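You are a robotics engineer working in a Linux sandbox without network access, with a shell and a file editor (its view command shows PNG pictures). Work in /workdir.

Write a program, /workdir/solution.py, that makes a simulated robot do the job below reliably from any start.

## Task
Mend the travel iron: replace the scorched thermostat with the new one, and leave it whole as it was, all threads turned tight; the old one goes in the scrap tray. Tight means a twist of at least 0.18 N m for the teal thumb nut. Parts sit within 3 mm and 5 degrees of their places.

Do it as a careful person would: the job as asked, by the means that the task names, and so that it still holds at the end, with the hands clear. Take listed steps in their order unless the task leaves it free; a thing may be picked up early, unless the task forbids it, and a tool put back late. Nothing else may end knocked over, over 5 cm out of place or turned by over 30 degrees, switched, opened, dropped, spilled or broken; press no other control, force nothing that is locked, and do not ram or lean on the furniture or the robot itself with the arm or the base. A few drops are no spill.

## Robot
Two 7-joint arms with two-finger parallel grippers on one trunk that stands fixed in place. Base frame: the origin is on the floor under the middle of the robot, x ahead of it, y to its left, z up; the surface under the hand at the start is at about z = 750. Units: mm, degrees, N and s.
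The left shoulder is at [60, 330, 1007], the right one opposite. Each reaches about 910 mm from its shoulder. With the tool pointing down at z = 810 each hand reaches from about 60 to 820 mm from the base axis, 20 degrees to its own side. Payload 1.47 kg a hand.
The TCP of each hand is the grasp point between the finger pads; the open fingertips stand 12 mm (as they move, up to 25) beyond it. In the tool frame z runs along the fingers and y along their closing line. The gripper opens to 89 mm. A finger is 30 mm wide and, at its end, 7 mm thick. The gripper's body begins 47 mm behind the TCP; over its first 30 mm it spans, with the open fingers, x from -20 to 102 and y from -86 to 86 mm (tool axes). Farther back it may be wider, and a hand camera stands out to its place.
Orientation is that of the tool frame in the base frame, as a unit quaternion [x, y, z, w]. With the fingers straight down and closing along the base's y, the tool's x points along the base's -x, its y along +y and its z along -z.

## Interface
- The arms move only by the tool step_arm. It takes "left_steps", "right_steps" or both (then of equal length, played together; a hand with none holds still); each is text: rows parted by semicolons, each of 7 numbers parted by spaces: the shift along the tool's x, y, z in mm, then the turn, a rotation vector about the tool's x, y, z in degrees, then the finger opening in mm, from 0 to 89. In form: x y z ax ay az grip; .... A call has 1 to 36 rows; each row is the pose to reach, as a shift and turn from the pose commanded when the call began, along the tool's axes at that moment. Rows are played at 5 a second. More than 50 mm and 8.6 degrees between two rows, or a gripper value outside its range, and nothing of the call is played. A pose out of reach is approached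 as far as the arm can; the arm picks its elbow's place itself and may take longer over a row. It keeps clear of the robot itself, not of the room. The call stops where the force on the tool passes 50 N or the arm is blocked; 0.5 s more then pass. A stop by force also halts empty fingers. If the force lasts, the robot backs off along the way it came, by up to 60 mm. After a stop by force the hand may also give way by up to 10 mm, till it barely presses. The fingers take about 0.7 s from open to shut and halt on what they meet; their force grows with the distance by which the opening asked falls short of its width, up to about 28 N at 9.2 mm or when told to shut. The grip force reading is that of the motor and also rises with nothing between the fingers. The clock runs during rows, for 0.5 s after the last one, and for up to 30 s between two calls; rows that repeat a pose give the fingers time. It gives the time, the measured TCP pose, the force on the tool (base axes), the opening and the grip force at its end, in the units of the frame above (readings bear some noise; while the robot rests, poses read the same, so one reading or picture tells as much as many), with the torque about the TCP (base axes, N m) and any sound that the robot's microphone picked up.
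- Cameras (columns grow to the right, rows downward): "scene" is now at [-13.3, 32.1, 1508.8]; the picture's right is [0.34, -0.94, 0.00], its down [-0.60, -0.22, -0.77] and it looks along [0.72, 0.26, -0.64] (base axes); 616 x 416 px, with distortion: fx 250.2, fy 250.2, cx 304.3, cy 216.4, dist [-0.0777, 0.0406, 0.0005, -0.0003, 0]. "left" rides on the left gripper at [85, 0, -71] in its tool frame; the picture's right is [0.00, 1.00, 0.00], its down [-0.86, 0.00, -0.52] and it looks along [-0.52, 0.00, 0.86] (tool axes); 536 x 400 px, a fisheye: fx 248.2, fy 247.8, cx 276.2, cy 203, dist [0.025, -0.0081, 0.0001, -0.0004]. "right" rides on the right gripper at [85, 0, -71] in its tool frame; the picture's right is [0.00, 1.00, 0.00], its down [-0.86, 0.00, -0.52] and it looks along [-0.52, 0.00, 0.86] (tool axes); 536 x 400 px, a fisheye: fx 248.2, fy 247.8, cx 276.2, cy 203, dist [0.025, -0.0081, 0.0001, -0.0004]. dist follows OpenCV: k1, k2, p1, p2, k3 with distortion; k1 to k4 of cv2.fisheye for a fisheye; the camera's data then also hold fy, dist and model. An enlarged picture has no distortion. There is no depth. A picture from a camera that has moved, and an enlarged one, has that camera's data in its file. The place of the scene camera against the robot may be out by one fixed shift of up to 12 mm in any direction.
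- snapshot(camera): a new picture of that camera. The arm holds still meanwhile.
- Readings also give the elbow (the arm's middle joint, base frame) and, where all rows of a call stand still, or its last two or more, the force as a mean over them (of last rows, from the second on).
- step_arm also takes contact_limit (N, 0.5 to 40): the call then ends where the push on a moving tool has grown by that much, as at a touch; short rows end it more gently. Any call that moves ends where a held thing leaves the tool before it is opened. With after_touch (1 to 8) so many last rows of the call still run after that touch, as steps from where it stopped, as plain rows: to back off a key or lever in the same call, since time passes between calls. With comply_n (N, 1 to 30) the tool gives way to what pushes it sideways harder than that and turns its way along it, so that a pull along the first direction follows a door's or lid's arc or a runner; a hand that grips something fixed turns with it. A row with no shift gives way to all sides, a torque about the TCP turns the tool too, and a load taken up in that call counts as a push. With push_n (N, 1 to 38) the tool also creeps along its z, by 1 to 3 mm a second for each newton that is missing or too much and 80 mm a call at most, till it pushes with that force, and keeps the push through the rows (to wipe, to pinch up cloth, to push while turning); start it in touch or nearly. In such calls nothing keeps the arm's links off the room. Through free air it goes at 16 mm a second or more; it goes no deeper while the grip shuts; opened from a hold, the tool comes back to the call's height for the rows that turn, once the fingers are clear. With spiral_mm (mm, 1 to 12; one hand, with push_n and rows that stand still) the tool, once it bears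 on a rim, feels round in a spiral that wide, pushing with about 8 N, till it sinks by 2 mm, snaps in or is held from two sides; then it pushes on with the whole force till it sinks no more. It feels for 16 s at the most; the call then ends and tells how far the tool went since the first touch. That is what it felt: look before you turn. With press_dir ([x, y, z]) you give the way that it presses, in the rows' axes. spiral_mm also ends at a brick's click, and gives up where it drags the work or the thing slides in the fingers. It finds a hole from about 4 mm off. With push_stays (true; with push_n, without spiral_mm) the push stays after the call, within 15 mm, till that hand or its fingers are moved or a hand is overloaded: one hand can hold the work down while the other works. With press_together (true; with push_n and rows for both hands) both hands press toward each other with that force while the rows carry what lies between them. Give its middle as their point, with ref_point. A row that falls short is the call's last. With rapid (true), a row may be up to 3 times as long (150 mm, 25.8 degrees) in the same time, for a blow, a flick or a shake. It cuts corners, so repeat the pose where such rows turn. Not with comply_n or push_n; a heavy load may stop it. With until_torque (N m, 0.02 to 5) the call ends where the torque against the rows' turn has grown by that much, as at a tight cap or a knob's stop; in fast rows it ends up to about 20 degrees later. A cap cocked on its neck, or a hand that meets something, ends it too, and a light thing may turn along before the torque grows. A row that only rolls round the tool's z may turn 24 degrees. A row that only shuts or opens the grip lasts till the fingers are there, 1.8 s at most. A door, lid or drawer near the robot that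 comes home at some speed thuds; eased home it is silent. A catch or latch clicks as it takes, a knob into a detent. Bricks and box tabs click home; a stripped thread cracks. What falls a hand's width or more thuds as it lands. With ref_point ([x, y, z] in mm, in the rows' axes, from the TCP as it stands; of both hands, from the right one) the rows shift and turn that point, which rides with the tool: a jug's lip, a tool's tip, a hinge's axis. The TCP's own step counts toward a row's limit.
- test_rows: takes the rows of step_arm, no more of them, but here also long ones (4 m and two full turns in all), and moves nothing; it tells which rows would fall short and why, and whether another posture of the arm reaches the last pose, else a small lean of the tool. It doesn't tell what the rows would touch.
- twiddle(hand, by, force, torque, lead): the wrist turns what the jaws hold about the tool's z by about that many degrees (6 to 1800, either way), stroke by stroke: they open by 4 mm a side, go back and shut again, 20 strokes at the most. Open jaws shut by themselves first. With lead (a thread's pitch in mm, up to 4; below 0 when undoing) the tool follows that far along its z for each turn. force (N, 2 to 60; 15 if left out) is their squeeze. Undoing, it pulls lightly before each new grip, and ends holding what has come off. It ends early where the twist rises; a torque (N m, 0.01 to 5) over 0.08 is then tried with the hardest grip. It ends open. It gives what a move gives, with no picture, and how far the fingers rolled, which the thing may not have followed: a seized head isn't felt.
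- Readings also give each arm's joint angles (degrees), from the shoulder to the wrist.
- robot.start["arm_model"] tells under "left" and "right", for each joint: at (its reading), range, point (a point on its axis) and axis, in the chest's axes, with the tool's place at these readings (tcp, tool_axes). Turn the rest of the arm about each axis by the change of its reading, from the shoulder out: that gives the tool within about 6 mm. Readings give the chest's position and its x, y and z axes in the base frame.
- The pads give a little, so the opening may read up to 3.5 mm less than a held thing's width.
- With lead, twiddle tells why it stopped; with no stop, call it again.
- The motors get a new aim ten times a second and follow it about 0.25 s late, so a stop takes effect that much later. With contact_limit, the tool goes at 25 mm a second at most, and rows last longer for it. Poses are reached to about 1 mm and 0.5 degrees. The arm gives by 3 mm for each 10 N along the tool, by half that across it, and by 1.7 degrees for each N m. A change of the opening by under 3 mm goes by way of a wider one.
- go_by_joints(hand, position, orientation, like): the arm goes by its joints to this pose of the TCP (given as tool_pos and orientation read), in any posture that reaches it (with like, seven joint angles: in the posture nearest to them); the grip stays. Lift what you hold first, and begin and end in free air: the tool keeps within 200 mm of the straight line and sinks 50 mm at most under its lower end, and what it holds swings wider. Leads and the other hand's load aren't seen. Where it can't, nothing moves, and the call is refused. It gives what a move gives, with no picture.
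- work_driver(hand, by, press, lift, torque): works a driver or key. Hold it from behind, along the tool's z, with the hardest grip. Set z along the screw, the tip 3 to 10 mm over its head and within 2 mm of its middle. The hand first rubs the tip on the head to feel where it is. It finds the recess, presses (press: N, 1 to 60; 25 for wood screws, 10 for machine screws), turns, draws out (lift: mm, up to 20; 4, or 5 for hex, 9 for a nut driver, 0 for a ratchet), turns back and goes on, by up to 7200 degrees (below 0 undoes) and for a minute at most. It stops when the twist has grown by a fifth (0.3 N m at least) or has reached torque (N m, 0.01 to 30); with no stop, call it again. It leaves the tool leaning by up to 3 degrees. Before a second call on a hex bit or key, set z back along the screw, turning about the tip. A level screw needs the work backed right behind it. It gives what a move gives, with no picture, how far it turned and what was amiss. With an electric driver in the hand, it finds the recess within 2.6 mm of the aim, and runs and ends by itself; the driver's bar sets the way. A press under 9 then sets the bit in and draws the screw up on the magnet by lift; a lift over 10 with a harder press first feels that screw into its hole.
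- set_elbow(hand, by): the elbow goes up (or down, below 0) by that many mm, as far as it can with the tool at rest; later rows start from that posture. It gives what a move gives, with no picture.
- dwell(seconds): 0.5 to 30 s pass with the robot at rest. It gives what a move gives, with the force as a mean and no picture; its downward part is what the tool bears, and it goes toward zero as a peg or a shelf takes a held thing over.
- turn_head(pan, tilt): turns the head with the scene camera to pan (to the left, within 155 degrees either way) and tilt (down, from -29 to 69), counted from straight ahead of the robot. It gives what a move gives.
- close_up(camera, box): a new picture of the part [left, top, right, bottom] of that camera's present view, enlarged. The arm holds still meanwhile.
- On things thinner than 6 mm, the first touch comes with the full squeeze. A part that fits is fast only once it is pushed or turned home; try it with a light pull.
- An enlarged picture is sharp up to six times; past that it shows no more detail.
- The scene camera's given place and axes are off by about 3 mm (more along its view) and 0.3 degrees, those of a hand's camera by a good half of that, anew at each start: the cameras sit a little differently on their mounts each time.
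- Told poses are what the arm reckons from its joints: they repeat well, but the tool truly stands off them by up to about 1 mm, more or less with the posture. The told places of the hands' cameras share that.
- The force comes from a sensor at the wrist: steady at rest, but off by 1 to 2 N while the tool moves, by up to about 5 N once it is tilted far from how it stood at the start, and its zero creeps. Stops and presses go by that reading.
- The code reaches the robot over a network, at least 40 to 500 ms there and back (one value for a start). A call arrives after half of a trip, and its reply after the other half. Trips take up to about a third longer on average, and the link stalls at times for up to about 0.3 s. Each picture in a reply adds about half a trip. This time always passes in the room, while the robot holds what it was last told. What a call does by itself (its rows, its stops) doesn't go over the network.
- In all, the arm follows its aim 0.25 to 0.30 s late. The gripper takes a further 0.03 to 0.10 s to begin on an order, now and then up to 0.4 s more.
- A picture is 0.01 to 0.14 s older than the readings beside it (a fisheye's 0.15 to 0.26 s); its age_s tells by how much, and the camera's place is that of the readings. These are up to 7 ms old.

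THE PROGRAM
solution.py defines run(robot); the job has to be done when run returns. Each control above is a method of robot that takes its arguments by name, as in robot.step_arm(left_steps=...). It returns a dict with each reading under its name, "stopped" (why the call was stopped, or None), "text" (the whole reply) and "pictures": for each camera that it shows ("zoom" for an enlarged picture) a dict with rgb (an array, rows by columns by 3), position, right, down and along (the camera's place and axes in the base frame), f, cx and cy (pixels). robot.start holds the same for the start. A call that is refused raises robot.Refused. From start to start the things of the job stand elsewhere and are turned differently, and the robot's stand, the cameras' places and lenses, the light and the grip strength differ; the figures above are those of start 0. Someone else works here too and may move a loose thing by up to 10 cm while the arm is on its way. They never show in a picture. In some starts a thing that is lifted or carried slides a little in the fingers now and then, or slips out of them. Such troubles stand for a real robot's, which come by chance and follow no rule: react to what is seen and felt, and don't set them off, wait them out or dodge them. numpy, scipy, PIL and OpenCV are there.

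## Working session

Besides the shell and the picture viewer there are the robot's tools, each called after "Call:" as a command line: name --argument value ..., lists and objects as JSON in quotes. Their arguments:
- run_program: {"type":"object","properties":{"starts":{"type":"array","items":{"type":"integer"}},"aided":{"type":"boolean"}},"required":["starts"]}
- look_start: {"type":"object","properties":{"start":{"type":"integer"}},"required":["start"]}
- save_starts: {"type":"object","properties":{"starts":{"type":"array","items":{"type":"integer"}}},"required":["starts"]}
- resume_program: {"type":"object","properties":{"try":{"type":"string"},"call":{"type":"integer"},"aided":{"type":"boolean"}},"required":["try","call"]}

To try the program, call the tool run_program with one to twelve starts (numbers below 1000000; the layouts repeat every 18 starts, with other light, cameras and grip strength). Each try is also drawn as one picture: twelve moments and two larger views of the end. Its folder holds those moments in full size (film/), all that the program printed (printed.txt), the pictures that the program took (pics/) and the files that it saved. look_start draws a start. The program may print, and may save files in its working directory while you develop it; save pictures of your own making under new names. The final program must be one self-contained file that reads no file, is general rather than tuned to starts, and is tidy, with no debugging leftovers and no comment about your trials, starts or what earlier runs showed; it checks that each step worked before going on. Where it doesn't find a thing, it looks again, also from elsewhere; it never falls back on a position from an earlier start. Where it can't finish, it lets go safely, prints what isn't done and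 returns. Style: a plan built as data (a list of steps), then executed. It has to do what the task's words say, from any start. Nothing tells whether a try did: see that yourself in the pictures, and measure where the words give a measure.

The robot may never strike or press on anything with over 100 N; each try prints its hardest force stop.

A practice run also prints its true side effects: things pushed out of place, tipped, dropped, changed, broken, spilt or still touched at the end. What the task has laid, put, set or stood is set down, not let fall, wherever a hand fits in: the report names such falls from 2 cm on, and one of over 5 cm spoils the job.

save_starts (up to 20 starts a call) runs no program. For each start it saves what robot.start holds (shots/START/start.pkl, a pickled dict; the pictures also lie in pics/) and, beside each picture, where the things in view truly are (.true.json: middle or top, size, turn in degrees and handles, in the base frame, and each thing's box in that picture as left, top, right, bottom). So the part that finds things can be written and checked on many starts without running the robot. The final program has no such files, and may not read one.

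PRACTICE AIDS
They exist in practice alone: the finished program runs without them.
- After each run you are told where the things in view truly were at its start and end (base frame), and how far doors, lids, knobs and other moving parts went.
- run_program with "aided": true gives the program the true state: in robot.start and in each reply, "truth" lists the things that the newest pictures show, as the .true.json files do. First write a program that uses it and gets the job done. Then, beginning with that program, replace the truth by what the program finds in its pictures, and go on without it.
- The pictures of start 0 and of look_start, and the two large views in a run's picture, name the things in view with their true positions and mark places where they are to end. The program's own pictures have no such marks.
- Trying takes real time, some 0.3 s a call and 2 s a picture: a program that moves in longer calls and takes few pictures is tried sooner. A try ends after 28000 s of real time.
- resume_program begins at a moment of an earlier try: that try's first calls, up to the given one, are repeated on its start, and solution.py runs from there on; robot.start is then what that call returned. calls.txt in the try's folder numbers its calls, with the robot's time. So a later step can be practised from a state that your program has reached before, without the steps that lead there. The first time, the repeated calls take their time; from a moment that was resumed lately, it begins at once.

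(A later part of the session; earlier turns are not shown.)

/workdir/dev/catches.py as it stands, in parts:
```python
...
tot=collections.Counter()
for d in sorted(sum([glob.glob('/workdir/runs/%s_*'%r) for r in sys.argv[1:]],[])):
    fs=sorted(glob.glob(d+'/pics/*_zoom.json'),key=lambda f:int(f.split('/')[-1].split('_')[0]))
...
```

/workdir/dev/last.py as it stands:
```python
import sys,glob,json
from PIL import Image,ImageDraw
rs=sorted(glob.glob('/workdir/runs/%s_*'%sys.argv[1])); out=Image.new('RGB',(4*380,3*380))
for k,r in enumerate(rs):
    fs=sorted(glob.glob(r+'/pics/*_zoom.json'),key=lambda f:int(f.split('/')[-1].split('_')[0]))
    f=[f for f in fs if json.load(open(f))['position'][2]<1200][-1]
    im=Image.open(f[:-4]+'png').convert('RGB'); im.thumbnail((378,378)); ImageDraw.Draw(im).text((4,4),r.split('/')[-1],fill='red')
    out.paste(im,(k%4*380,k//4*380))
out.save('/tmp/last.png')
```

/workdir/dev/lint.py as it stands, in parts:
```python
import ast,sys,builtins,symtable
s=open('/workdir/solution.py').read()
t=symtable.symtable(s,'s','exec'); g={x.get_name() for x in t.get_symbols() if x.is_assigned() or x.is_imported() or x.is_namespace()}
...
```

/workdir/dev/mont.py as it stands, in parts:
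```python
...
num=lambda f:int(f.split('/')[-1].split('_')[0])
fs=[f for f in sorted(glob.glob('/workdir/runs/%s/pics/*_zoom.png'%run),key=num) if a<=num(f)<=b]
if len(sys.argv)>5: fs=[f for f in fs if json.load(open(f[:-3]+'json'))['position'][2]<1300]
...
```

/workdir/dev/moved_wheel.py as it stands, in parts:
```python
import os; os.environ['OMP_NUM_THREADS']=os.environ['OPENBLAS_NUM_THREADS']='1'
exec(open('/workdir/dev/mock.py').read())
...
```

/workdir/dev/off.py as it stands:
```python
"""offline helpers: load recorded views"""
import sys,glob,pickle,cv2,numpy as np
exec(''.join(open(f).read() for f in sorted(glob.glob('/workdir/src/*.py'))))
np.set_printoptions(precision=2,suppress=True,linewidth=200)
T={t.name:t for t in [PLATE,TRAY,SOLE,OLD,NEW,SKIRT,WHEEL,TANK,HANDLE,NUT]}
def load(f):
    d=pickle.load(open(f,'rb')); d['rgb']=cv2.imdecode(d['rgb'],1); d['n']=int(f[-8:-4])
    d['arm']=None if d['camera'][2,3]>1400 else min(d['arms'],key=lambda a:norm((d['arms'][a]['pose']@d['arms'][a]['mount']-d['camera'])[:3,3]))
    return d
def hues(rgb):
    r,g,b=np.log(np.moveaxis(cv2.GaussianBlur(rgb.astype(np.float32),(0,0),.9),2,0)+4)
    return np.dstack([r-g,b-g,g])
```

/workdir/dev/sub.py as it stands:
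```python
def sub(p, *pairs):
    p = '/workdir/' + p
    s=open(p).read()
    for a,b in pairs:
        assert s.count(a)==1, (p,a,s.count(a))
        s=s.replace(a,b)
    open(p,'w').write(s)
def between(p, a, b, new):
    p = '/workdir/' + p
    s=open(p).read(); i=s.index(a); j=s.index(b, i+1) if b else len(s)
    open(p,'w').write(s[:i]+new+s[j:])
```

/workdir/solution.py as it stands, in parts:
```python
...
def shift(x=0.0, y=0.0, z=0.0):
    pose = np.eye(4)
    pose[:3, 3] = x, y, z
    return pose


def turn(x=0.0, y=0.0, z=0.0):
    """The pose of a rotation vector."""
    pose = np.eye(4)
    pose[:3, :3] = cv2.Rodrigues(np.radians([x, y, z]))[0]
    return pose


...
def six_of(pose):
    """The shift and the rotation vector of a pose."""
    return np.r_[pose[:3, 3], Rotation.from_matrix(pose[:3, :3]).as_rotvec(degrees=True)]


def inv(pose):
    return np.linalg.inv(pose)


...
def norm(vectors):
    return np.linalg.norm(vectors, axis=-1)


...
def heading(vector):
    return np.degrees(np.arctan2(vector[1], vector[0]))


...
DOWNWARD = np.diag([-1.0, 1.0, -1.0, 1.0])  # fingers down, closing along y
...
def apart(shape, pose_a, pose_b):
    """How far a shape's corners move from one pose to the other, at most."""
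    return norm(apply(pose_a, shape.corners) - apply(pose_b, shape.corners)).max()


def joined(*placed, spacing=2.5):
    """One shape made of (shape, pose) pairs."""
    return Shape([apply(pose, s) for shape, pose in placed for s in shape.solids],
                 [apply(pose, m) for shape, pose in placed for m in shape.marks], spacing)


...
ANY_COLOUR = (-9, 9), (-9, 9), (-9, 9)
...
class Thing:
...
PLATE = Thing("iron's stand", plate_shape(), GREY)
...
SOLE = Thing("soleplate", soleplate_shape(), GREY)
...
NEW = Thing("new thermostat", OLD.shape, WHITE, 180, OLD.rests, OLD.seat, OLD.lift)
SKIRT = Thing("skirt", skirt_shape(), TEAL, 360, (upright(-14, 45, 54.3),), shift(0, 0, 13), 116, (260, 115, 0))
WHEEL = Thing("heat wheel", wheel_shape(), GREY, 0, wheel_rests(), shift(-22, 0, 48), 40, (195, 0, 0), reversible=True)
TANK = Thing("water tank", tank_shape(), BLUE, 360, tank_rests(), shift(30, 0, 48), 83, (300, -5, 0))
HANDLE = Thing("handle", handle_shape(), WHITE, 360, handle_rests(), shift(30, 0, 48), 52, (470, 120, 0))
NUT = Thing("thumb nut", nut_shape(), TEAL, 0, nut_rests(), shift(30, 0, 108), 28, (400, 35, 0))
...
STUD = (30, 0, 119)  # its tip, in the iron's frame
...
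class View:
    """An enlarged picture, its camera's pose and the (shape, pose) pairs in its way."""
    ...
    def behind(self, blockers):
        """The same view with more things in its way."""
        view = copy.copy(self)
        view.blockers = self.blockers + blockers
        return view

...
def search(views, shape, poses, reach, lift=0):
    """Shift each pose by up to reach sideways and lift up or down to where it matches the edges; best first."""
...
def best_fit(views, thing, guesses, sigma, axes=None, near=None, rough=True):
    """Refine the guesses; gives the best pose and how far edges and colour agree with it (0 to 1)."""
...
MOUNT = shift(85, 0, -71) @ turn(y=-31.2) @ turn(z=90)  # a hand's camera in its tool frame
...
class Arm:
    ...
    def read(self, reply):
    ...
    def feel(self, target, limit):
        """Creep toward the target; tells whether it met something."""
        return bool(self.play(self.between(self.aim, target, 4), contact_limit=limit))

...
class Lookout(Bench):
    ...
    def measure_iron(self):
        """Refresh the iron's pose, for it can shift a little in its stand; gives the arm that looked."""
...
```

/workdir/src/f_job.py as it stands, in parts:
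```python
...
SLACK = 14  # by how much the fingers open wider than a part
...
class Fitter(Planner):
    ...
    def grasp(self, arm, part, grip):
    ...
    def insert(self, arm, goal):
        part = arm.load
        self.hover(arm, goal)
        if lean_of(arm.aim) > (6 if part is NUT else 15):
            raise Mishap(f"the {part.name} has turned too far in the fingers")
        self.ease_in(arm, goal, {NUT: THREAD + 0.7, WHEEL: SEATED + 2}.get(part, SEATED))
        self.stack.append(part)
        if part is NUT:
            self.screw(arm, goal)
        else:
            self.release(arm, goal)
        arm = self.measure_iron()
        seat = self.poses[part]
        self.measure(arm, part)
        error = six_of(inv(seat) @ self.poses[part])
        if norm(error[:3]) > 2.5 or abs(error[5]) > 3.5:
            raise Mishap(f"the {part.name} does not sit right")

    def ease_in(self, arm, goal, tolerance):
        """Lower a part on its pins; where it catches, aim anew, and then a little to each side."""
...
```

```bash
cd /workdir && for d in runs/02[459]_* runs/030_*; do echo -n "$(basename $d):$(awk '/twiddle/{n=0;next}{n++}END{print n}' $d/calls.txt) "; done; echo; python dev/last.py 030; sed -n '/^# ------.* what lies where/,/    def take_stock/p' solution.py
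```

```text
024_start100:36 024_start101:35 024_start102:36 024_start103:18 024_start104:17 024_start105:36 024_start106:36 024_start107:18 024_start108:18 024_start109:36 024_start110:18 024_start111:18 025_start112:567 025_start113:17 025_start114:36 025_start115:17 025_start116:37 025_start117:18 025_start118:19 025_start119:17 025_start120:593 025_start121:36 025_start122:17 025_start123:36 029_start200:19 029_start201:37 029_start202:37 029_start203:36 029_start204:19 029_start205:36 029_start206:37 029_start207:19 029_start208:19 029_start209:18 029_start210:19 029_start211:19 030_start212:36 030_start213:19 030_start214:19 030_start215:19 030_start216:19 030_start217:37 030_start218:19 030_start219:37 030_start220:39 030_start221:18 030_start222:19 030_start223:18 
# ---------------------------------------------------------------- what lies where

TABLE_HEIGHT = 750.0
CELL = 5.0  # of the table's map
MAP_X, MAP_Y = np.arange(250, 1100, CELL), np.arange(-600, 900, CELL)
FITS, SURE = 0.55, 0.66  # agreement with a picture: of a thing that is expected, and of one that is sought
LYING = (4, 4, 0, 0, 0, 6)  # doubt about a thing that lies on something level
ANYHOW = (4, 4, 4, 8, 8, 8)


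def cells(points):
    """The columns and rows of points on the table's map."""
    return ((np.asarray(points)[..., 1::-1] - (MAP_Y[0], MAP_X[0])) / CELL).round().astype(np.int32)


def on_map(layer, points):
    columns, rows = np.moveaxis(cells(points), -1, 0)
    return layer[rows.clip(0, len(MAP_X) - 1), columns.clip(0, len(MAP_Y) - 1)]


def stamp(layer, points, value):
    cv2.fillConvexPoly(layer, cv2.convexHull(cells(points)), value)


class Bench:
    """The poses of the things, and the ways of the arms between them."""

    def __init__(self, robot):
        self.arms = [Arm(robot, "left"), Arm(robot, "right")]
        self.poses = {}  # of the things that are not in a hand
        self.stack = [SOLE, OLD, SKIRT, WHEEL, TANK, HANDLE, NUT]  # the parts in the iron
        self.heading = 0.0  # of the iron's nose
        self.table = TABLE_HEIGHT
        self.top = np.ones((len(MAP_X), len(MAP_Y)), np.uint8)  # map of the table's top
        self.clutter = []  # (shape, pose) round whatever else stands there

    def others(self, *things):
        return [(t.walls or t.shape, pose) for t, pose in self.poses.items() if t not in things]

    def iron(self, *more):
        """The parts that are in the iron now, as one shape."""
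        return joined(*[(part.shape, part.seat) for part in [*self.stack, *more]])

    def place_iron(self, pose):
        self.heading = heading(pose[:3, 0])
        self.poses.update({part: pose @ part.seat for part in self.stack})

    # ---- room

    def room(self, shape, pose, *ignored):
        return min([60.0] + [gap(shape, pose, *obstacle) for obstacle in self.others(*ignored) + self.clutter])

    def altitude(self, shape, pose):
        return apply(pose, shape.corners)[:, 2].min() - self.table

    def resting(self, thing, point, attitude):
        """The pose of a thing that lies on the table so, with its middle over the point."""
        x, y, _ = point - apply(attitude, thing.shape.middle)
        return shift(x, y, -self.altitude(thing.shape, attitude)) @ attitude

    def inland_map(self):
        """For each place on the table, how far it is from the edge."""
        return cv2.distanceTransform(self.top, cv2.DIST_L2, 5) * CELL

    def free_map(self, thing):
        """For each place on the table, how far it is from any other thing and from a rim along the edge."""
        free = self.top.copy()
        for shape, pose in self.others(thing) + self.clutter:
            stamp(free, apply(pose, shape.corners), 0)
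        return np.minimum(cv2.distanceTransform(free, cv2.DIST_L2, 5) * CELL, self.inland_map() - 25)

    def height_map(self, spread):
        """For each place on the table, the height of the tallest thing within the spread."""
        heights = np.full(self.top.shape, self.table, np.float32)
        solids = [apply(pose, solid) for shape, pose in self.others() + self.clutter for solid in shape.solids]
        for solid in sorted(solids, key=lambda solid: solid[:, 2].max()):
            stamp(heights, solid, solid[:, 2].max())
        return cv2.dilate(heights, np.ones([2 * round(spread / CELL) + 1] * 2))

    # ---- ways

    def way(self, arm, target, berth):
        """Poses from over the arm's place to over the target: low, and rather round things than over them."""
        heights, inland = self.height_map(berth), self.inland_map()
        body = hand_shape(round(arm.width), flat=max(lean_of(arm.aim), lean_of(target)) > FLAT).cover
        if arm.load:
            body = np.r_[body, apply(arm.hold, arm.load.shape.cover)]
        line = np.array([arm.aim, *arm.between(arm.aim, target, 12 if arm.load else 25)])
        bodies = body @ line[:, :3, :3].transpose(0, 2, 1)
        start, end = line[[0, -1], :3, 3]
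        aside, low = apply(turn(z=heading(end - start)), (0, 1, 0)), min(start[2], end[2])
        options = []
        for share, bulge in [(0.5, 0), *itertools.product((0.1, 0.5, 0.9), (50, -50, 100, -100, 160, -160))]:
            corners = np.array([start, start + share * (end - start) + bulge * aside, end])
            lengths = np.r_[0, norm(np.diff(corners[:, :2], axis=0)).cumsum()]
            if lengths[2] > 2 * norm((end - start)[:2]) + 1:
                continue
            points = np.transpose([np.interp(np.linspace(0, lengths[2], len(line)), lengths, c) for c in corners.T])
            floor = maximum_filter1d((on_map(heights, points[:, None] + bodies) - bodies[..., 2]).max(1), 3)
            floor = np.minimum(np.maximum.accumulate(floor), np.maximum.accumulate(floor[::-1])[::-1])
            brink = np.maximum(110 - on_map(inland, points), 0).mean() if arm.load else 0
            for clearance in (20, 14, 8):
                poses = line.copy()
                poses[:, :3, 3] = np.c_[points[:, :2], np.maximum(floor + clearance, low)]
                overreach = max(-min(map(arm.spare_reach, poses)), 0)
                cost = lengths[2] * (1 + (poses[:, 2, 3].mean() - low) / 40 + brink / 20)
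                options.append((cost - 40 * clearance + 500 * overreach, poses))
        return list(min(options, key=lambda option: option[0])[1])

    def travel(self, arm, target):
        """Go to the target, giving things as wide a berth as the arm's reach allows."""
        way = max((self.way(arm, target, berth) for berth in (20, 10, 0)),
                  key=lambda way: min(-2, *map(arm.spare_reach, way)))
        if norm(six_of(inv(way[0]) @ way[-1])) < 5:
            way = [arm.aim]
        for leg in (way[:1], way[1:], [target]):
            if any(norm(six_of(inv(arm.aim) @ pose)) > 0.1 for pose in leg):
                arm.go(*leg, stride=25 if arm.load else 40)

    def stand_aside(self, arm):
        if norm(arm.aim[:3, 3] - arm.aside[:3, 3]) > 10:
            swung = turn(z=arm.bearing(arm.aside) - arm.bearing(arm.aim)) @ arm.aim
            self.travel(arm, shift(*(arm.aside - swung)[:3, 3]) @ swung)
            arm.raise_elbow()

    def withdraw(self):
        for arm in self.arms:
            self.stand_aside(arm)


# ---------------------------------------------------------------- looking

class Lookout(Bench):
    """Finds and measures the things on the bench."""

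    def __init__(self, robot):
        super().__init__(robot)
        self.robot = robot
        self.head, self.head_pose = Camera(robot, "scene"), None

    # ---- pictures

    def scene_view(self, points):
        return self.head.view(self.head_pose, points, 1)

    def overview(self):
        return self.scene_view(block([330, 1000], [-430, 680], [self.table]))

    def vantages(self, arm, point, distance, yaws):
        """Tool poses from which the arm's camera sees the point past the fingers."""
        gaze = MOUNT[:3, 3] + distance * apply(turn(y=-15), UP)
        outward = heading(point - arm.shoulder)
        for lean, yaw in itertools.product((0, 15, 30), yaws):
            attitude = turn(z=outward) @ turn(y=-lean) @ turn(z=yaw - outward) @ DOWNWARD
            tool = shift(*point - apply(attitude, gaze)) @ attitude
            if arm.spare_reach(tool) > 3 and abs(arm.roll_at(tool)) < 150 and self.room(hand_shape(89), tool) > 15:
                yield tool

    def call_in(self, arm):
        """Give this arm the table to itself, in a good posture and with its camera calibrated."""
        for other in self.arms:
            if other is not arm or arm.turned_over:
                self.stand_aside(other)
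        if not arm.calibrated:
            self.calibrate(arm)

    # ---- the table and the iron

    def chart(self, view):
        """Map the table's top, and put a shape round everything large that is not known."""
        grid = block(MAP_X, MAP_Y, [self.table]).reshape(len(MAP_X), len(MAP_Y), 3)
        pixels = view.pixels(inv(view.camera), grid)
        wood = sample(view.coloured(WOOD).astype(np.uint8), pixels) * view.inside(pixels)
        _, labels, stats, _ = cv2.connectedComponentsWithStats(cv2.morphologyEx(wood, cv2.MORPH_OPEN, np.ones((5, 5))))
        if len(stats) < 2:
            raise Mishap("the table is not in view")
        top = (labels == 1 + stats[1:, cv2.CC_STAT_AREA].argmax()).astype(np.uint8)
        cv2.fillConvexPoly(top, cv2.convexHull(cv2.findNonZero(top)), 1)
        self.top = np.pad(top[1:-1, 1:-1], 1)
        unknown = self.top * (1 - wood)
        for known in self.others():
            unknown[sample(view.silhouette(*known), pixels) > 0] = 0
        unknown = cv2.morphologyEx(unknown, cv2.MORPH_OPEN, np.ones((30, 30)))
        self.clutter = []
        for patch in cv2.findContours(unknown, cv2.RETR_EXTERNAL, cv2.CHAIN_APPROX_SIMPLE)[0]:
            outline = cv2.boxPoints(cv2.minAreaRect(patch))[:, ::-1] * CELL + (MAP_X[0], MAP_Y[0])
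            self.clutter.append(self.obstacle(view.behind(self.others()), outline))

    def obstacle(self, view, outline):
        """The shape and pose of what hides this part of the table: the leaflet, or else a tall box."""
        poses = self.lying(LEAFLET, np.r_[outline.mean(0), self.table], LEAFLET.rests[0])
        pose, agreement = best_fit([view], LEAFLET, search([view], LEAFLET.shape, poses, 200)[:5], LYING)
        if agreement > SURE:
            return LEAFLET.walls, pose
        return Shape([level(outline, 0, 280)], spacing=20.0), shift(z=self.table)

    def find_iron(self):
        self.poses.clear()
        whole = Thing("iron", self.iron(PLATE), PLATE.colour)
        for pan, tilt in [(5, 50), (20, 42), (-10, 42)]:
            self.robot.turn_head(pan=pan, tilt=tilt)
            picture = self.robot.snapshot(camera="scene")["pictures"]["scene"]
            self.head_pose = shift(*picture["position"])
            self.head_pose[:3, :3] = np.c_[picture["right"], picture["down"], picture["along"]]
            overview = self.overview()
            self.chart(overview)
            self.clutter = []
            pose = self.spot(whole, overview, (8, 8, 8, 0, 0, 6))
            if pose is not None:
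                sink = shift(z=self.table - pose[2, 3])
                self.head_pose = overview.camera = sink @ self.head_pose
                self.poses[PLATE] = sink @ pose
                self.place_iron(sink @ pose)
                self.chart(overview)
                return
        raise Trouble("the iron is not to be found")

    def calibrate(self, arm):
        """Find how a hand's camera sits; the first hand measures the stand, and the other is matched to that."""
        free = self.free_map(None)
        spots = block(MAP_X[::6], MAP_Y[::6], [self.table])
        spots = spots[on_map(free, spots) > min(0.5 * free.max(), 110)]
        backdrop = spots[norm(spots - (arm.shoulder + (500, 0, 0))).argmin()]
        self.travel(arm, next(self.vantages(arm, backdrop, 260, [90 * arm.side]), arm.aside))
        fingers, views = arm.finger_sights(), list(self.iron_views(arm))
        first = not any(other.calibrated for other in self.arms)
        if first and not views:
            raise Mishap("the iron is not where it seemed to be")
        arm.mount, stand, sole = self.reconcile(fingers, views)
        arm.calibrated = True
        error = shift(*(stand - self.poses[PLATE])[:3, 3])
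        if first:
            self.head_pose, self.poses[PLATE], self.table = error @ self.head_pose, stand, stand[2, 3]
            self.place_iron(sole)
        else:
            arm.bias, arm.aim = inv(error), inv(error) @ arm.aim

    def iron_views(self, arm):
        """Pictures of the iron from several sides: (view, tool pose, the stand's pose by that view alone)."""
        whole, plate = Thing("iron", self.iron(PLATE), ANY_COLOUR), self.poses[PLATE]
        for side in (180, 90, 0):
            yaws = self.heading + side + np.array([0, -30, 30])
            tool = next(self.vantages(arm, apply(plate, (0, 0, 50)), 205, yaws), None)
            if tool is None:
                continue
            self.travel(arm, tool)
            view = arm.look(apply(plate, whole.shape.skin))
            guesses = search([view], whole.shape, [plate @ turn(z=yaw) for yaw in (-2, 0, 2)], 25)
            found, agreement = best_fit([view], whole, guesses, (4, 4, 4, 0, 0, 2))
            if agreement > FITS:
                plate = found
                yield view, arm.pose, found

    def reconcile(self, fingers, views):
        """The poses of the camera in its tool, of the stand and of the iron that suit all these pictures."""
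        plate, iron = views[-1][2] if views else self.poses[PLATE], self.iron()

        def solved(x):
            return shift(*x[:3]) @ MOUNT @ turn(*x[3:6]), plate @ nudge(x[6:12]), plate @ nudge(x[6:12] + x[12:18])

        def sights(x):
            camera, stand, sole = solved(x)
            seen = [(view, FINGER, inv(camera) @ finger) for view, finger in fingers]
            for (view, tool, found), error in zip(views, x[18:].reshape(-1, 3)):
                back = inv(shift(*error) @ tool @ camera)
                seen += [(view.behind([(iron, found)]), PLATE.shape, back @ stand), (view, iron, back @ sole)]
            return seen

        sigma = [1.5, 1, 2.5, 0.3, 0.3, 0.3, 4, 4, 2, 0, 0, 1, 1, 1, 0, 0, 0, 0.5] + [0.35] * 3 * len(views)
        guess = np.concatenate([np.zeros(18)] + [(plate - found)[:3, 3] for *_, found in views])
        x, fitting = align(sights, sigma, 3, guess)
        if fitting < FITS:
            raise Mishap("a hand's camera does not see what it should")
        return solved(x)

    def go_over_iron(self):
        """Bring an open hand over the iron; gives its arm."""
        post = self.poses[SOLE] @ shift(*STUD) @ shift(z=51) @ DOWNWARD
        arm = max(self.arms, key=lambda arm: min(arm.spare_reach(post), 0))
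        self.call_in(arm)
        self.travel(arm, post)
        arm.grip(89)
        return arm

    def measure_iron(self):
        """Refresh the iron's pose, for it can shift a little in its stand; gives the arm that looked."""
        arm, iron, pose = self.go_over_iron(), Thing("iron", self.iron(), ANY_COLOUR), self.poses[SOLE]
        view = arm.look(apply(pose, iron.shape.skin)).behind(self.others(*self.stack))
        pose, agreement = track(view, iron, pose, [pose @ turn(z=yaw) for yaw in (-1.5, 0, 1.5)], 6, LYING)
        if agreement < FITS:
            raise Mishap("the iron does not look as it should")
        self.place_iron(pose)
        return arm

    # ---- things that are about where they were

    def refresh(self, thing, view, enough=FITS):
        """Update a thing's pose; tells whether the view shows it about where it was."""
        pose = self.poses[thing]
        yaws = range(-8, 9, 2) if len(thing.yaws(pose, 2)) > 1 else [0]
        variants = [about(apply(pose, thing.shape.middle), turn(z=yaw)) @ pose for yaw in yaws]
        pose, agreement = track(view.behind(self.others(thing)), thing, pose, variants, 10, (*LYING[:5], max(yaws)))
        if agreement > enough:
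            self.poses[thing] = pose
        return agreement > enough

    def sees(self, arm, thing, enough=FITS):
        """Refresh a thing's pose from where the hand is; tells whether it is there."""
        view = arm.look(apply(self.poses[thing], thing.shape.skin), 8)
        return self.refresh(thing, view.behind([(arm.load.shape, arm.pose @ arm.hold)] if arm.load else []), enough)

    def measure(self, arm, thing):
        if not self.sees(arm, thing):
            raise Mishap(f"the {thing.name} is not where it should be")

    def take_stock(self, *forgotten):
```

View /tmp/last.png

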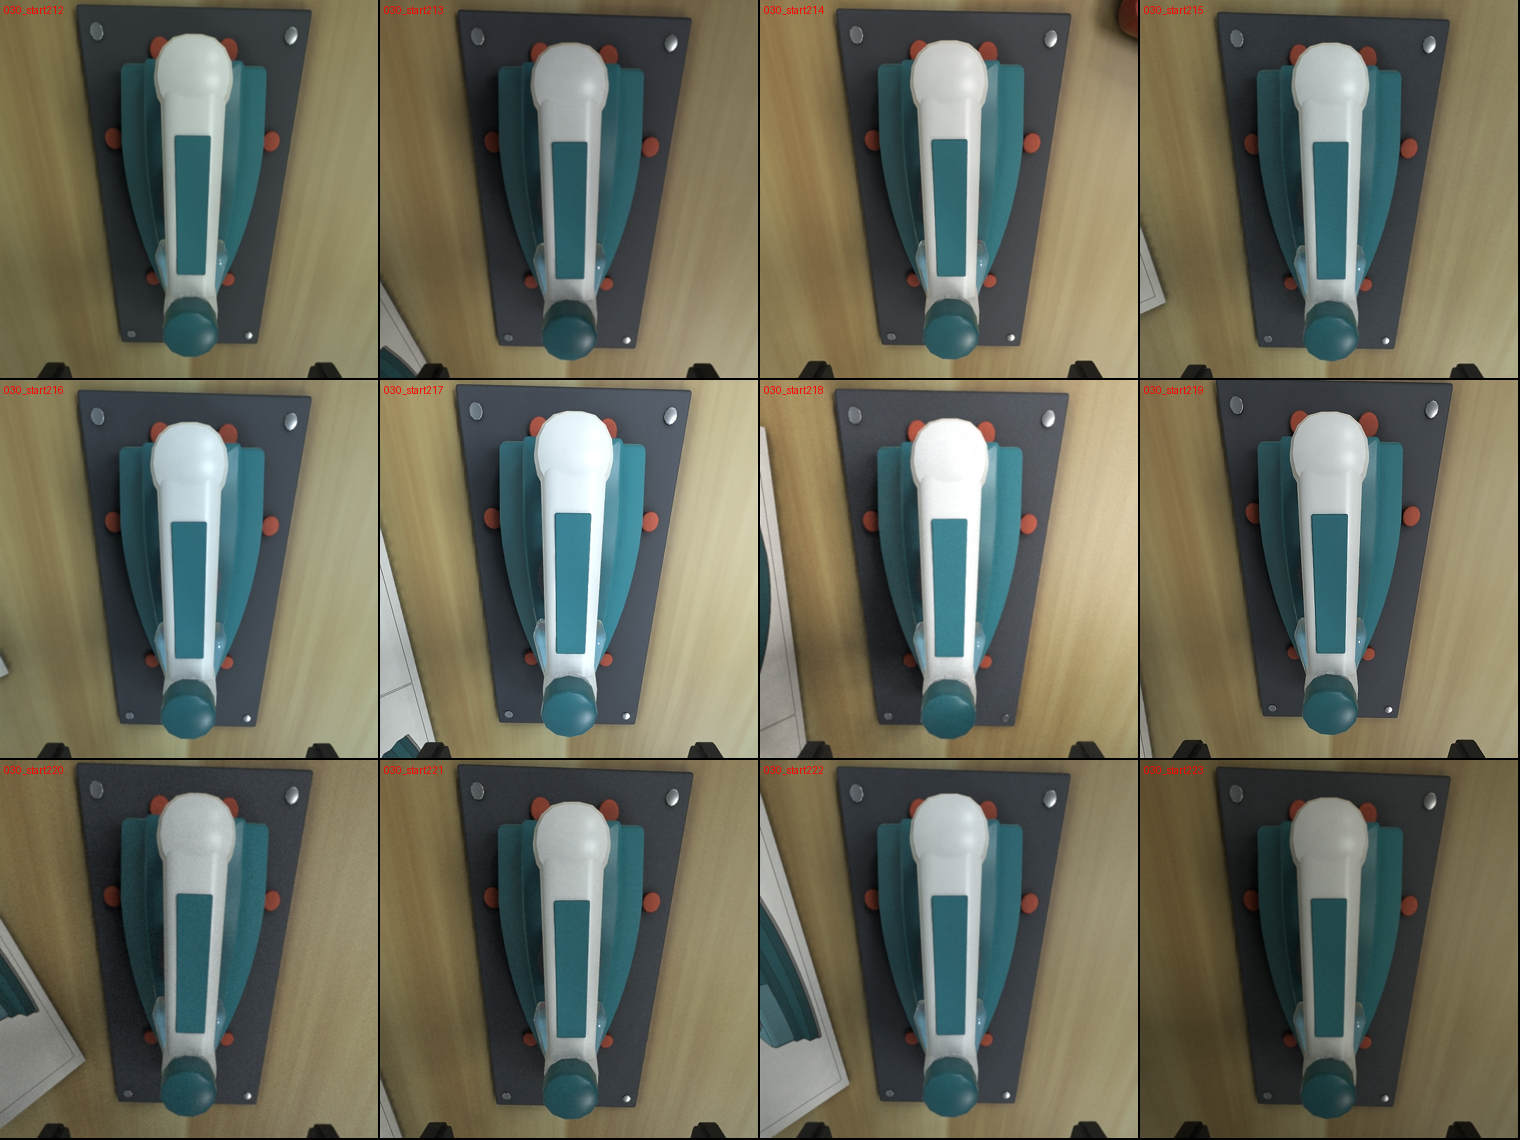

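```bash
cd /workdir && tail -45 runs/030_start219/calls.txt | tr '\n' ';'; cat dev/mock.py; sed -n '/^class Camera/,/^def /p' solution.py
```

```text
463 1008.1 s step_arm;464 1036.8 s twiddle;465 1037.8 s step_arm;466 1066.7 s twiddle;467 1067.7 s step_arm;468 1083.4 s twiddle;469 1084.5 s step_arm;470 1096.5 s twiddle;471 1097.5 s step_arm;472 1098.7 s step_arm;473 1099.6 s step_arm;474 1101.0 s step_arm;475 1102.0 s step_arm;476 1102.2 s close_up;477 1103.3 s step_arm;478 1103.5 s close_up;479 1104.7 s step_arm;480 1105.6 s step_arm;481 1106.6 s step_arm;482 1106.8 s close_up;483 1108.3 s step_arm;484 1109.3 s step_arm;485 1110.7 s step_arm;486 1111.7 s step_arm;487 1112.7 s step_arm;488 1112.9 s close_up;489 1114.0 s step_arm;490 1115.0 s step_arm;491 1118.3 s step_arm;492 1119.7 s step_arm;493 1120.7 s step_arm;494 1122.2 s step_arm;495 1123.6 s step_arm;496 1125.2 s step_arm;497 1126.2 s step_arm;498 1127.5 s step_arm;499 1128.5 s step_arm;500 1128.7 s close_up;501 1133.8 s step_arm;502 1134.9 s step_arm;503 1136.3 s step_arm;504 1138.0 s go_by_joints;505 1138.2 s close_up;506 1138.8 s close_up;507 1139.1 s close_up;exec(open('/workdir/dev/off.py').read())
import time, os
st=pickle.load(open(glob.glob('/workdir/shots/*/start.pkl')[0],'rb'))
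class R:
    start=st
    def close_up(camera,box): return dict(pictures=dict(zoom=R.pic))
def view_of(j,d):
    R.pic=d; arm=next((a for a in j.arms if a.name==d['arm']),None)
    v=(arm.camera if arm else j.head).view(d['camera'],apply(d['camera'],[[0,0,100]]),1)
    return v.behind([(hand_shape(round(arm.width),False),arm.pose)]) if arm else v
def set_state(j,d):
    j.table=d['table']; j.poses={T[n]:p for n,p in d['poses'].items()}; j.stack=[T[n] for n in d['stack']]
    if SOLE in j.poses: j.heading=heading(j.poses[SOLE][:3,0])
    for a in j.arms:
        s=d['arms'][a.name]; a.pose=a.aim=s['pose']; a.width=s['width']; a.roll=a.roll_at(a.pose); a.mount=s['mount']; a.load=T.get(s['load']); a.hold=s['hold']
def job_at(f):
    d=load(f); j=Job(R); set_state(j,d)
    o=[g for g in sorted(glob.glob(os.path.dirname(f)+'/v*.pkl'))[:22] if 'overview' in pickle.load(open(g,'rb'))['who']]
    j.chart(view_of(j,load(o[-1])))
    return j,d
class Camera:
    """Takes enlarged pictures, and keeps how the table's wood looks in the widest of them."""

    def __init__(self, robot, name):
        self.robot, self.name = robot, name
        self.lens = robot.start["pictures"][name]
        self.wood, self.wood_seen = np.array([0.1, -0.35, 4.7]), 0.0

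    def box(self, pose, points, margin):
        """The part of the whole picture that holds these points, with margin degrees to spare."""
        lens = self.lens
        x, y, z = apply(inv(pose), points).T
        off_axis = np.hypot(x, y) + 1e-9
        if lens["model"] == "fisheye":
            radius = np.arctan2(off_axis, z)
        else:
            radius = np.minimum(off_axis / np.maximum(z, 1), 1.5)
        radius *= 1 + lens["dist"][0] * radius ** 2 + lens["dist"][1] * radius ** 4
        pixels = lens["f"] * (np.array([x, y]) * radius / off_axis).T + (lens["cx"], lens["cy"])
        size = np.array(lens["rgb"].shape[1::-1])
        half = np.clip(np.ptp(pixels, axis=0) / 2 + lens["f"] * np.radians(margin), size / 12, size / 2)
        middle = np.clip((pixels.min(0) + pixels.max(0)) / 2, half, size - half)
        return [int(v) for v in np.r_[middle - half, middle + half]]

    def view(self, pose, points, margin):
        picture = self.robot.close_up(camera=self.name, box=self.box(pose, points, margin))["pictures"]["zoom"]
        view = View(picture, pose)
        redness, blueness, lightness = np.moveaxis(view.hues, 2, 0)
        wooden = (abs(redness - 0.15) < 0.3) & (blueness < -0.2) & (lightness > np.percentile(lightness, 75) - 0.9)
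        if wooden.sum() / view.f ** 2 > 1.2 * self.wood_seen:
            self.wood, self.wood_seen = np.median(view.hues[wooden], axis=0), wooden.sum() / view.f ** 2
        view.hues -= self.wood
        return view


class View:
    """An enlarged picture, its camera's pose and the (shape, pose) pairs in its way."""

    def __init__(self, picture, camera):
        self.f = picture["f"]
        self.centre = np.array([picture["cx"], picture["cy"]])
        self.size = np.array(picture["rgb"].shape[1::-1])
        self.camera = camera
        self.blockers = []
        self.blind = np.zeros(self.size[::-1], np.uint8)  # where edges do not count
        r, g, b = np.moveaxis(cv2.GaussianBlur(picture["rgb"].astype(np.float32), (0, 0), 0.9) + 4, 2, 0)
        self.tones = np.dstack([(r + g + b) / 3, 1.5 * (r - g), 1.5 * (g - b)]) * float(124 / np.percentile(g, 75))
        self.hues = np.log(np.dstack([r / g, b / g, g]))

    def behind(self, blockers):
        """The same view with more things in its way."""
        view = copy.copy(self)
        view.blockers = self.blockers + blockers
        return view

    def between_blockers(self):
        """The same view, blind to the edges that its blockers account for."""
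        view, blind = copy.copy(self), self.blind.copy()
        for k, (shape, pose) in enumerate(self.blockers):
            view.blockers, seen = self.blockers[:k] + self.blockers[k + 1:], inv(self.camera) @ pose
            index, at, _ = view.contour(shape, seen)
            for pixel, depth in zip(at.astype(int).tolist(), apply(seen, shape.points[index])[:, 2]):
                cv2.circle(blind, pixel, round(1.3 * self.f / max(depth, 30)), 1, -1)
        view.blockers, view.blind = self.blockers, blind
        return view

    def coloured(self, colour, leeway=0.0):
        low, high = np.transpose(colour)
        return ((self.hues > low - leeway) & (self.hues < high + leeway)).all(2)

    def silhouette(self, shape, pose):
        mask = np.zeros(self.size[::-1], np.uint8)
        for solid in shape.solids:
            corners = self.pixels(inv(self.camera) @ pose, solid).clip(-9999, 9999)
            cv2.fillConvexPoly(mask, cv2.convexHull(corners.round().astype(np.int32)), 1)
        return mask

    def tint(self, thing, pose):
        """The share of a thing's unhidden silhouette that has about its colour; less if it is mostly hidden."""
        rows, columns = 4 * np.array(np.nonzero(self.silhouette(thing.shape, pose)[::4, ::4]))
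        nearest = apply(inv(self.camera) @ pose, thing.shape.corners)[:, 2].min()
        free = self.unhidden(self.camera[:3, 3] + nearest * self.rays(np.c_[columns, rows]))
        alike = self.coloured(thing.colour, (0.05, 0.0, 0.5))[rows, columns]
        return alike[free].sum() / max(free.sum(), len(free) / 2, 1)

    def buried(self, shape, pose):
        """The share of a shape's edges that would lie deep in the blockers."""
        return sum((other.depth(apply(inv(at) @ pose, shape.skin)) > 3.5).mean() for other, at in self.blockers)

    def rays(self, pixels):
        return np.insert((pixels - self.centre) / self.f, 2, 1, axis=-1) @ self.camera[:3, :3].T

    def ground(self, pixels, z):
        """The points at height z that these pixels show."""
        rays = self.rays(pixels)
        return self.camera[:3, 3] + rays * (z - self.camera[2, 3]) / np.minimum(rays[..., 2:], -0.01)

    def pixels(self, seen, points):
        """Pixels of points given in a frame whose pose in the camera's frame is seen."""
        p = apply(seen, points)
        return self.f * p[..., :2] / np.maximum(p[..., 2:], 1) + self.centre

    def inside(self, pixels, border=3):
        return ((pixels >= border) & (pixels < self.size - 1 - border)).all(-1)

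    def unhidden(self, points):
        """Which of these points (base frame) no blocker hides."""
        free = np.ones(len(points), bool)
        for shape, pose in self.blockers:
            back = inv(pose)
            free[free] = ~shape.hides(apply(back, self.camera[:3, 3]), apply(back, points[free]), 0.7)
        return free

    def contour(self, shape, seen):
        """The visible edge points of a shape: their indices, pixels and normals."""
        index = shape.outline(inv(seen)[:3, 3])
        index = index[self.inside(self.pixels(seen, shape.points[index]))]
        columns, rows = self.pixels(seen, shape.points[index]).astype(int).T
        index = index[self.blind[rows, columns] == 0]
        index = index[self.unhidden(apply(self.camera @ seen, shape.points[index]))]
        at = self.pixels(seen, shape.points[index])
        along = self.pixels(seen, shape.points[index] + 0.1 * shape.tangents[index]) - at
        return index, at, along[:, ::-1] * (1, -1) / (norm(along)[:, None] + 1e-9)

    def edges(self, at, normals, span):
        """For each pixel, the offset along its normal and the clarity of the likeliest edge."""
        reach = int(2 * span) + 3
        steps = np.arange(-reach, reach + 1)
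        line = at[:, None] + steps[:, None] * normals[:, None]
        aside = normals[:, None, ::-1] * (1, -1)
        profile = sum(sample(self.tones, line + k * aside) for k in (-1.5, 0, 1.5)) / 3
        slope = norm(profile[:, 2:] - profile[:, :-2]) / 2
        before, here, after = slope[:, :-2], slope[:, 1:-1], slope[:, 2:]
        steps = steps[2:-2]
        peaks = here * ((here >= before) & (here > after))
        best = (peaks / (peaks + 12) * np.exp(-0.5 * (steps / span) ** 2)).argmax(1)
        a, b, c, peak = (v[np.arange(len(at)), best] for v in (before, here, after, peaks))
        offsets = steps[best] + np.clip(0.5 * (c - a) / np.maximum(2 * b - a - c, 1e-6), -1, 1)
        return offsets, np.clip((peak - 1.0) / 3.0, 0, 1)


def sample(image, pixels):
```

```bash
cd /workdir && cat > dev/straight.py <<'E'
"""the iron against its stand before and after the straightening step"""
import os; os.environ['OMP_NUM_THREADS']=os.environ['OPENBLAS_NUM_THREADS']='1'
exec(open('/workdir/solution.py').read())
import glob,json,sys
from PIL import Image
parts=[SOLE,NEW,SKIRT,WHEEL,TANK,HANDLE,NUT]
iron=Thing('iron',joined(*[(p.shape,p.seat) for p in parts]),ANY_COLOUR)
whole=Thing('w',joined(*[(p.shape,p.seat) for p in parts+[PLATE]]),ANY_COLOUR)
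pl=replace(PLATE,colour=ANY_COLOUR)
def view(f):
    j=json.load(open(f[:-3]+'json')); j['rgb']=np.asarray(Image.open(f).convert('RGB'))
    c=shift(*j['position']); c[:3,:3]=np.c_[j['right'],j['down'],j['along']]
    return View(j,c)
def meas(f):
    v=view(f); g=v.camera@inv(MOUNT)@inv(shift(*STUD)@shift(z=51)@DOWNWARD); g=shift(*g[:3,3])@turn(z=heading(g[:3,0]))
    w,a=best_fit([v],whole,search([v],whole.shape,[g@turn(z=y) for y in (-1.5,0,1.5)],8),(4,4,4,0.3,0.3,2))
    p,b=best_fit([v.behind([(iron.shape,w)])],pl,[w],(3,3,0,0,0,2)); i,c=best_fit([v],iron,[w],(3,3,0,0,0,2))
    return np.r_[(i-p)[:2,3],six_of(inv(p)@i)[5]].round(1),i[:2,3].round(1),round(min(b,c),2)
for d in sorted(sum([glob.glob('/workdir/runs/%s_*'%r) for r in sys.argv[1:]],[])):
    calls=open(d+'/calls.txt').read().split('twiddle')[-1].count('\n')
    fs=[f for f in sorted(glob.glob(d+'/pics/*_zoom.png'),key=lambda f:int(f.split('/')[-1].split('_')[0])) if json.load(open(f[:-3]+'json'))['position'][2]<1200]
    print(d[-12:],*( [meas(fs[-3]),'->',meas(fs[-1])] if calls>30 else ['(none)',meas(fs[-1])]))
E
python dev/straight.py 029 030
```

```text
029_start200 (none) (array([-0.1,  0.3,  1.3]), array([691.8, 203.1]), np.float64(0.88))
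029_start201 (array([-0.2,  1. ,  0.9]), array([641.8, 155.2]), np.float64(0.76)) -> (array([ 0. , -0.1, -0.1]), array([641.7, 153.6]), np.float64(0.86))
029_start202 (array([0.1, 0.6, 1.4]), array([689.5, 151.6]), np.float64(0.91)) -> (array([0.1, 0.3, 0.7]), array([689.9, 151.8]), np.float64(0.83))
029_start203 (array([-0.1,  0.1,  1.1]), array([593. , 204.9]), np.float64(0.76)) -> (array([ 0.3, -0. ,  0.1]), array([593. , 204.2]), np.float64(0.91))
029_start204 (none) (array([0. , 0.5, 1.2]), array([646.4, 103.9]), np.float64(0.8))
029_start205 (array([-0.1,  0.6,  0.8]), array([594.9, 203. ]), np.float64(0.77)) -> (array([ 0.2,  0. , -0. ]), array([594.7, 201.8]), np.float64(0.86))
029_start206 (array([0. , 1.3, 1. ]), array([694.7, 153.5]), np.float64(0.78)) -> (array([ 0.1, -0. ,  0.1]), array([694.3, 151.7]), np.float64(0.9))
029_start207 (none) (array([-0.2,  0.3,  1.6]), array([695. , 101.2]), np.float64(0.8))
029_start208 (none) (array([0.5, 0.7, 1.3]), array([544.2,  54.5]), np.float64(0.84))
029_start209 (none) (array([ 0.5, -0.8,  0.5]), array([646.3, 201.3]), np.float64(0.86))
029_start210 (none) (array([-0.3, -0.2,  1.6]), array([642.7, 104.7]), np.float64(0.84))
029_start211 (none) (array([-0.2,  0.1,  1.5]), array([691.9,  49.2]), np.float64(0.89))
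030_start212 (array([0.2, 0.5, 1.2]), array([546.2, 202.1]), np.float64(0.81)) -> (array([-0.2,  0.2,  0.2]), array([545.4, 201.6]), np.float64(0.85))
030_start213 (none) (array([ 0. , -0. ,  1.3]), array([543.7,  52.8]), np.float64(0.81))
030_start214 (none) (array([ 0.2, -0.2,  1.1]), array([696.5, 104.5]), np.float64(0.84))
030_start215 (none) (array([ 0.3, -0.1,  1.6]), array([543. , 100.9]), np.float64(0.86))
030_start216 (none) (array([-0.2, -0. ,  1.3]), array([643.2, 154.1]), np.float64(0.85))
030_start217 (array([-0.1,  0.3,  1.1]), array([741.8, 201. ]), np.float64(0.82)) -> (array([-0.1,  0. ,  0.3]), array([741.3, 200.2]), np.float64(0.91))
030_start218 (none) (array([-0.3,  0. ,  1. ]), array([691.9, 199. ]), np.float64(0.87))
030_start219 (array([0.4, 0.9, 1. ]), array([645.2, 153.7]), np.float64(0.75)) -> (array([0.5, 1. , 0.9]), array([645.6, 153.7]), np.float64(0.79))
030_start220 (array([-0.2,  0.2,  1.1]), array([694.2, 154.2]), np.float64(0.77)) -> (array([-0. , -0.2, -0.3]), array([694. , 153.2]), np.float64(0.81))
030_start221 (none) (array([0.1, 0.2, 1.5]), array([592.4, 205.2]), np.float64(0.85))
030_start222 (none) (array([ 0.2, -0.2,  1.6]), array([644.3, 101. ]), np.float64(0.82))
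030_start223 (none) (array([-0.2,  0. ,  1.6]), array([595.7, 200.9]), np.float64(0.85))
```

```bash
cd /workdir && python - <<'E'
import sys; sys.path.insert(0,'dev')
from sub import sub
sub('src/f_job.py',
('''        arm = self.measure_iron()
        if norm((self.home - self.poses[SOLE])[:3, 3]) > 1.5:
            grip = HANDLE.rests[0].grips[0]
            self.grasp(arm, HANDLE, grip)
            arm.feel(self.home @ HANDLE.seat @ grip.pose, 12)
            arm.grip(grip.width + SLACK)
            self.measure_iron()
''','''        arm, grip = self.measure_iron(), HANDLE.rests[0].grips[0]
        for _ in range(3):
            if apart(SOLE.shape, self.home, self.poses[SOLE]) < 2:
                break
            self.grasp(arm, HANDLE, grip)
            arm.feel(self.home @ HANDLE.seat @ grip.pose, 12)
            arm.grip(grip.width + SLACK)
            self.measure_iron()
'''))
E
python build.py final && python dev/lint.py; diff solution.py /tmp/final_v3.py; cp solution.py /tmp/final_v4.py; md5sum solution.py; tail -16 solution.py
```

```text
unused globals ['run']
unused attrs []
unknown attrs set()
long []
1670,1673c1670,1672
<         arm, grip = self.measure_iron(), HANDLE.rests[0].grips[0]
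<         for _ in range(3):
<             if apart(SOLE.shape, self.home, self.poses[SOLE]) < 2:
<                 break
---
>         arm = self.measure_iron()
>         if norm((self.home - self.poses[SOLE])[:3, 3]) > 1.5:
>             grip = HANDLE.rests[0].grips[0]
40aa0c46dff84d563fe47e5306633e35  solution.py
    ("take the hands away", Job.withdraw),
]


def run(robot):
    job = Job(robot)
    for done, (_, step, *parts) in enumerate(PLAN):
        try:
            job.perform(step, *parts)
        except (Trouble, robot.Refused) as trouble:
            with contextlib.suppress(Trouble, Mishap, robot.Refused):
                job.let_go()
                job.withdraw()
            print(f"Stopped: {trouble}. Not done: {'; '.join(text for text, *_ in PLAN[done:])}.")
            return
    print("The iron is mended.")
```

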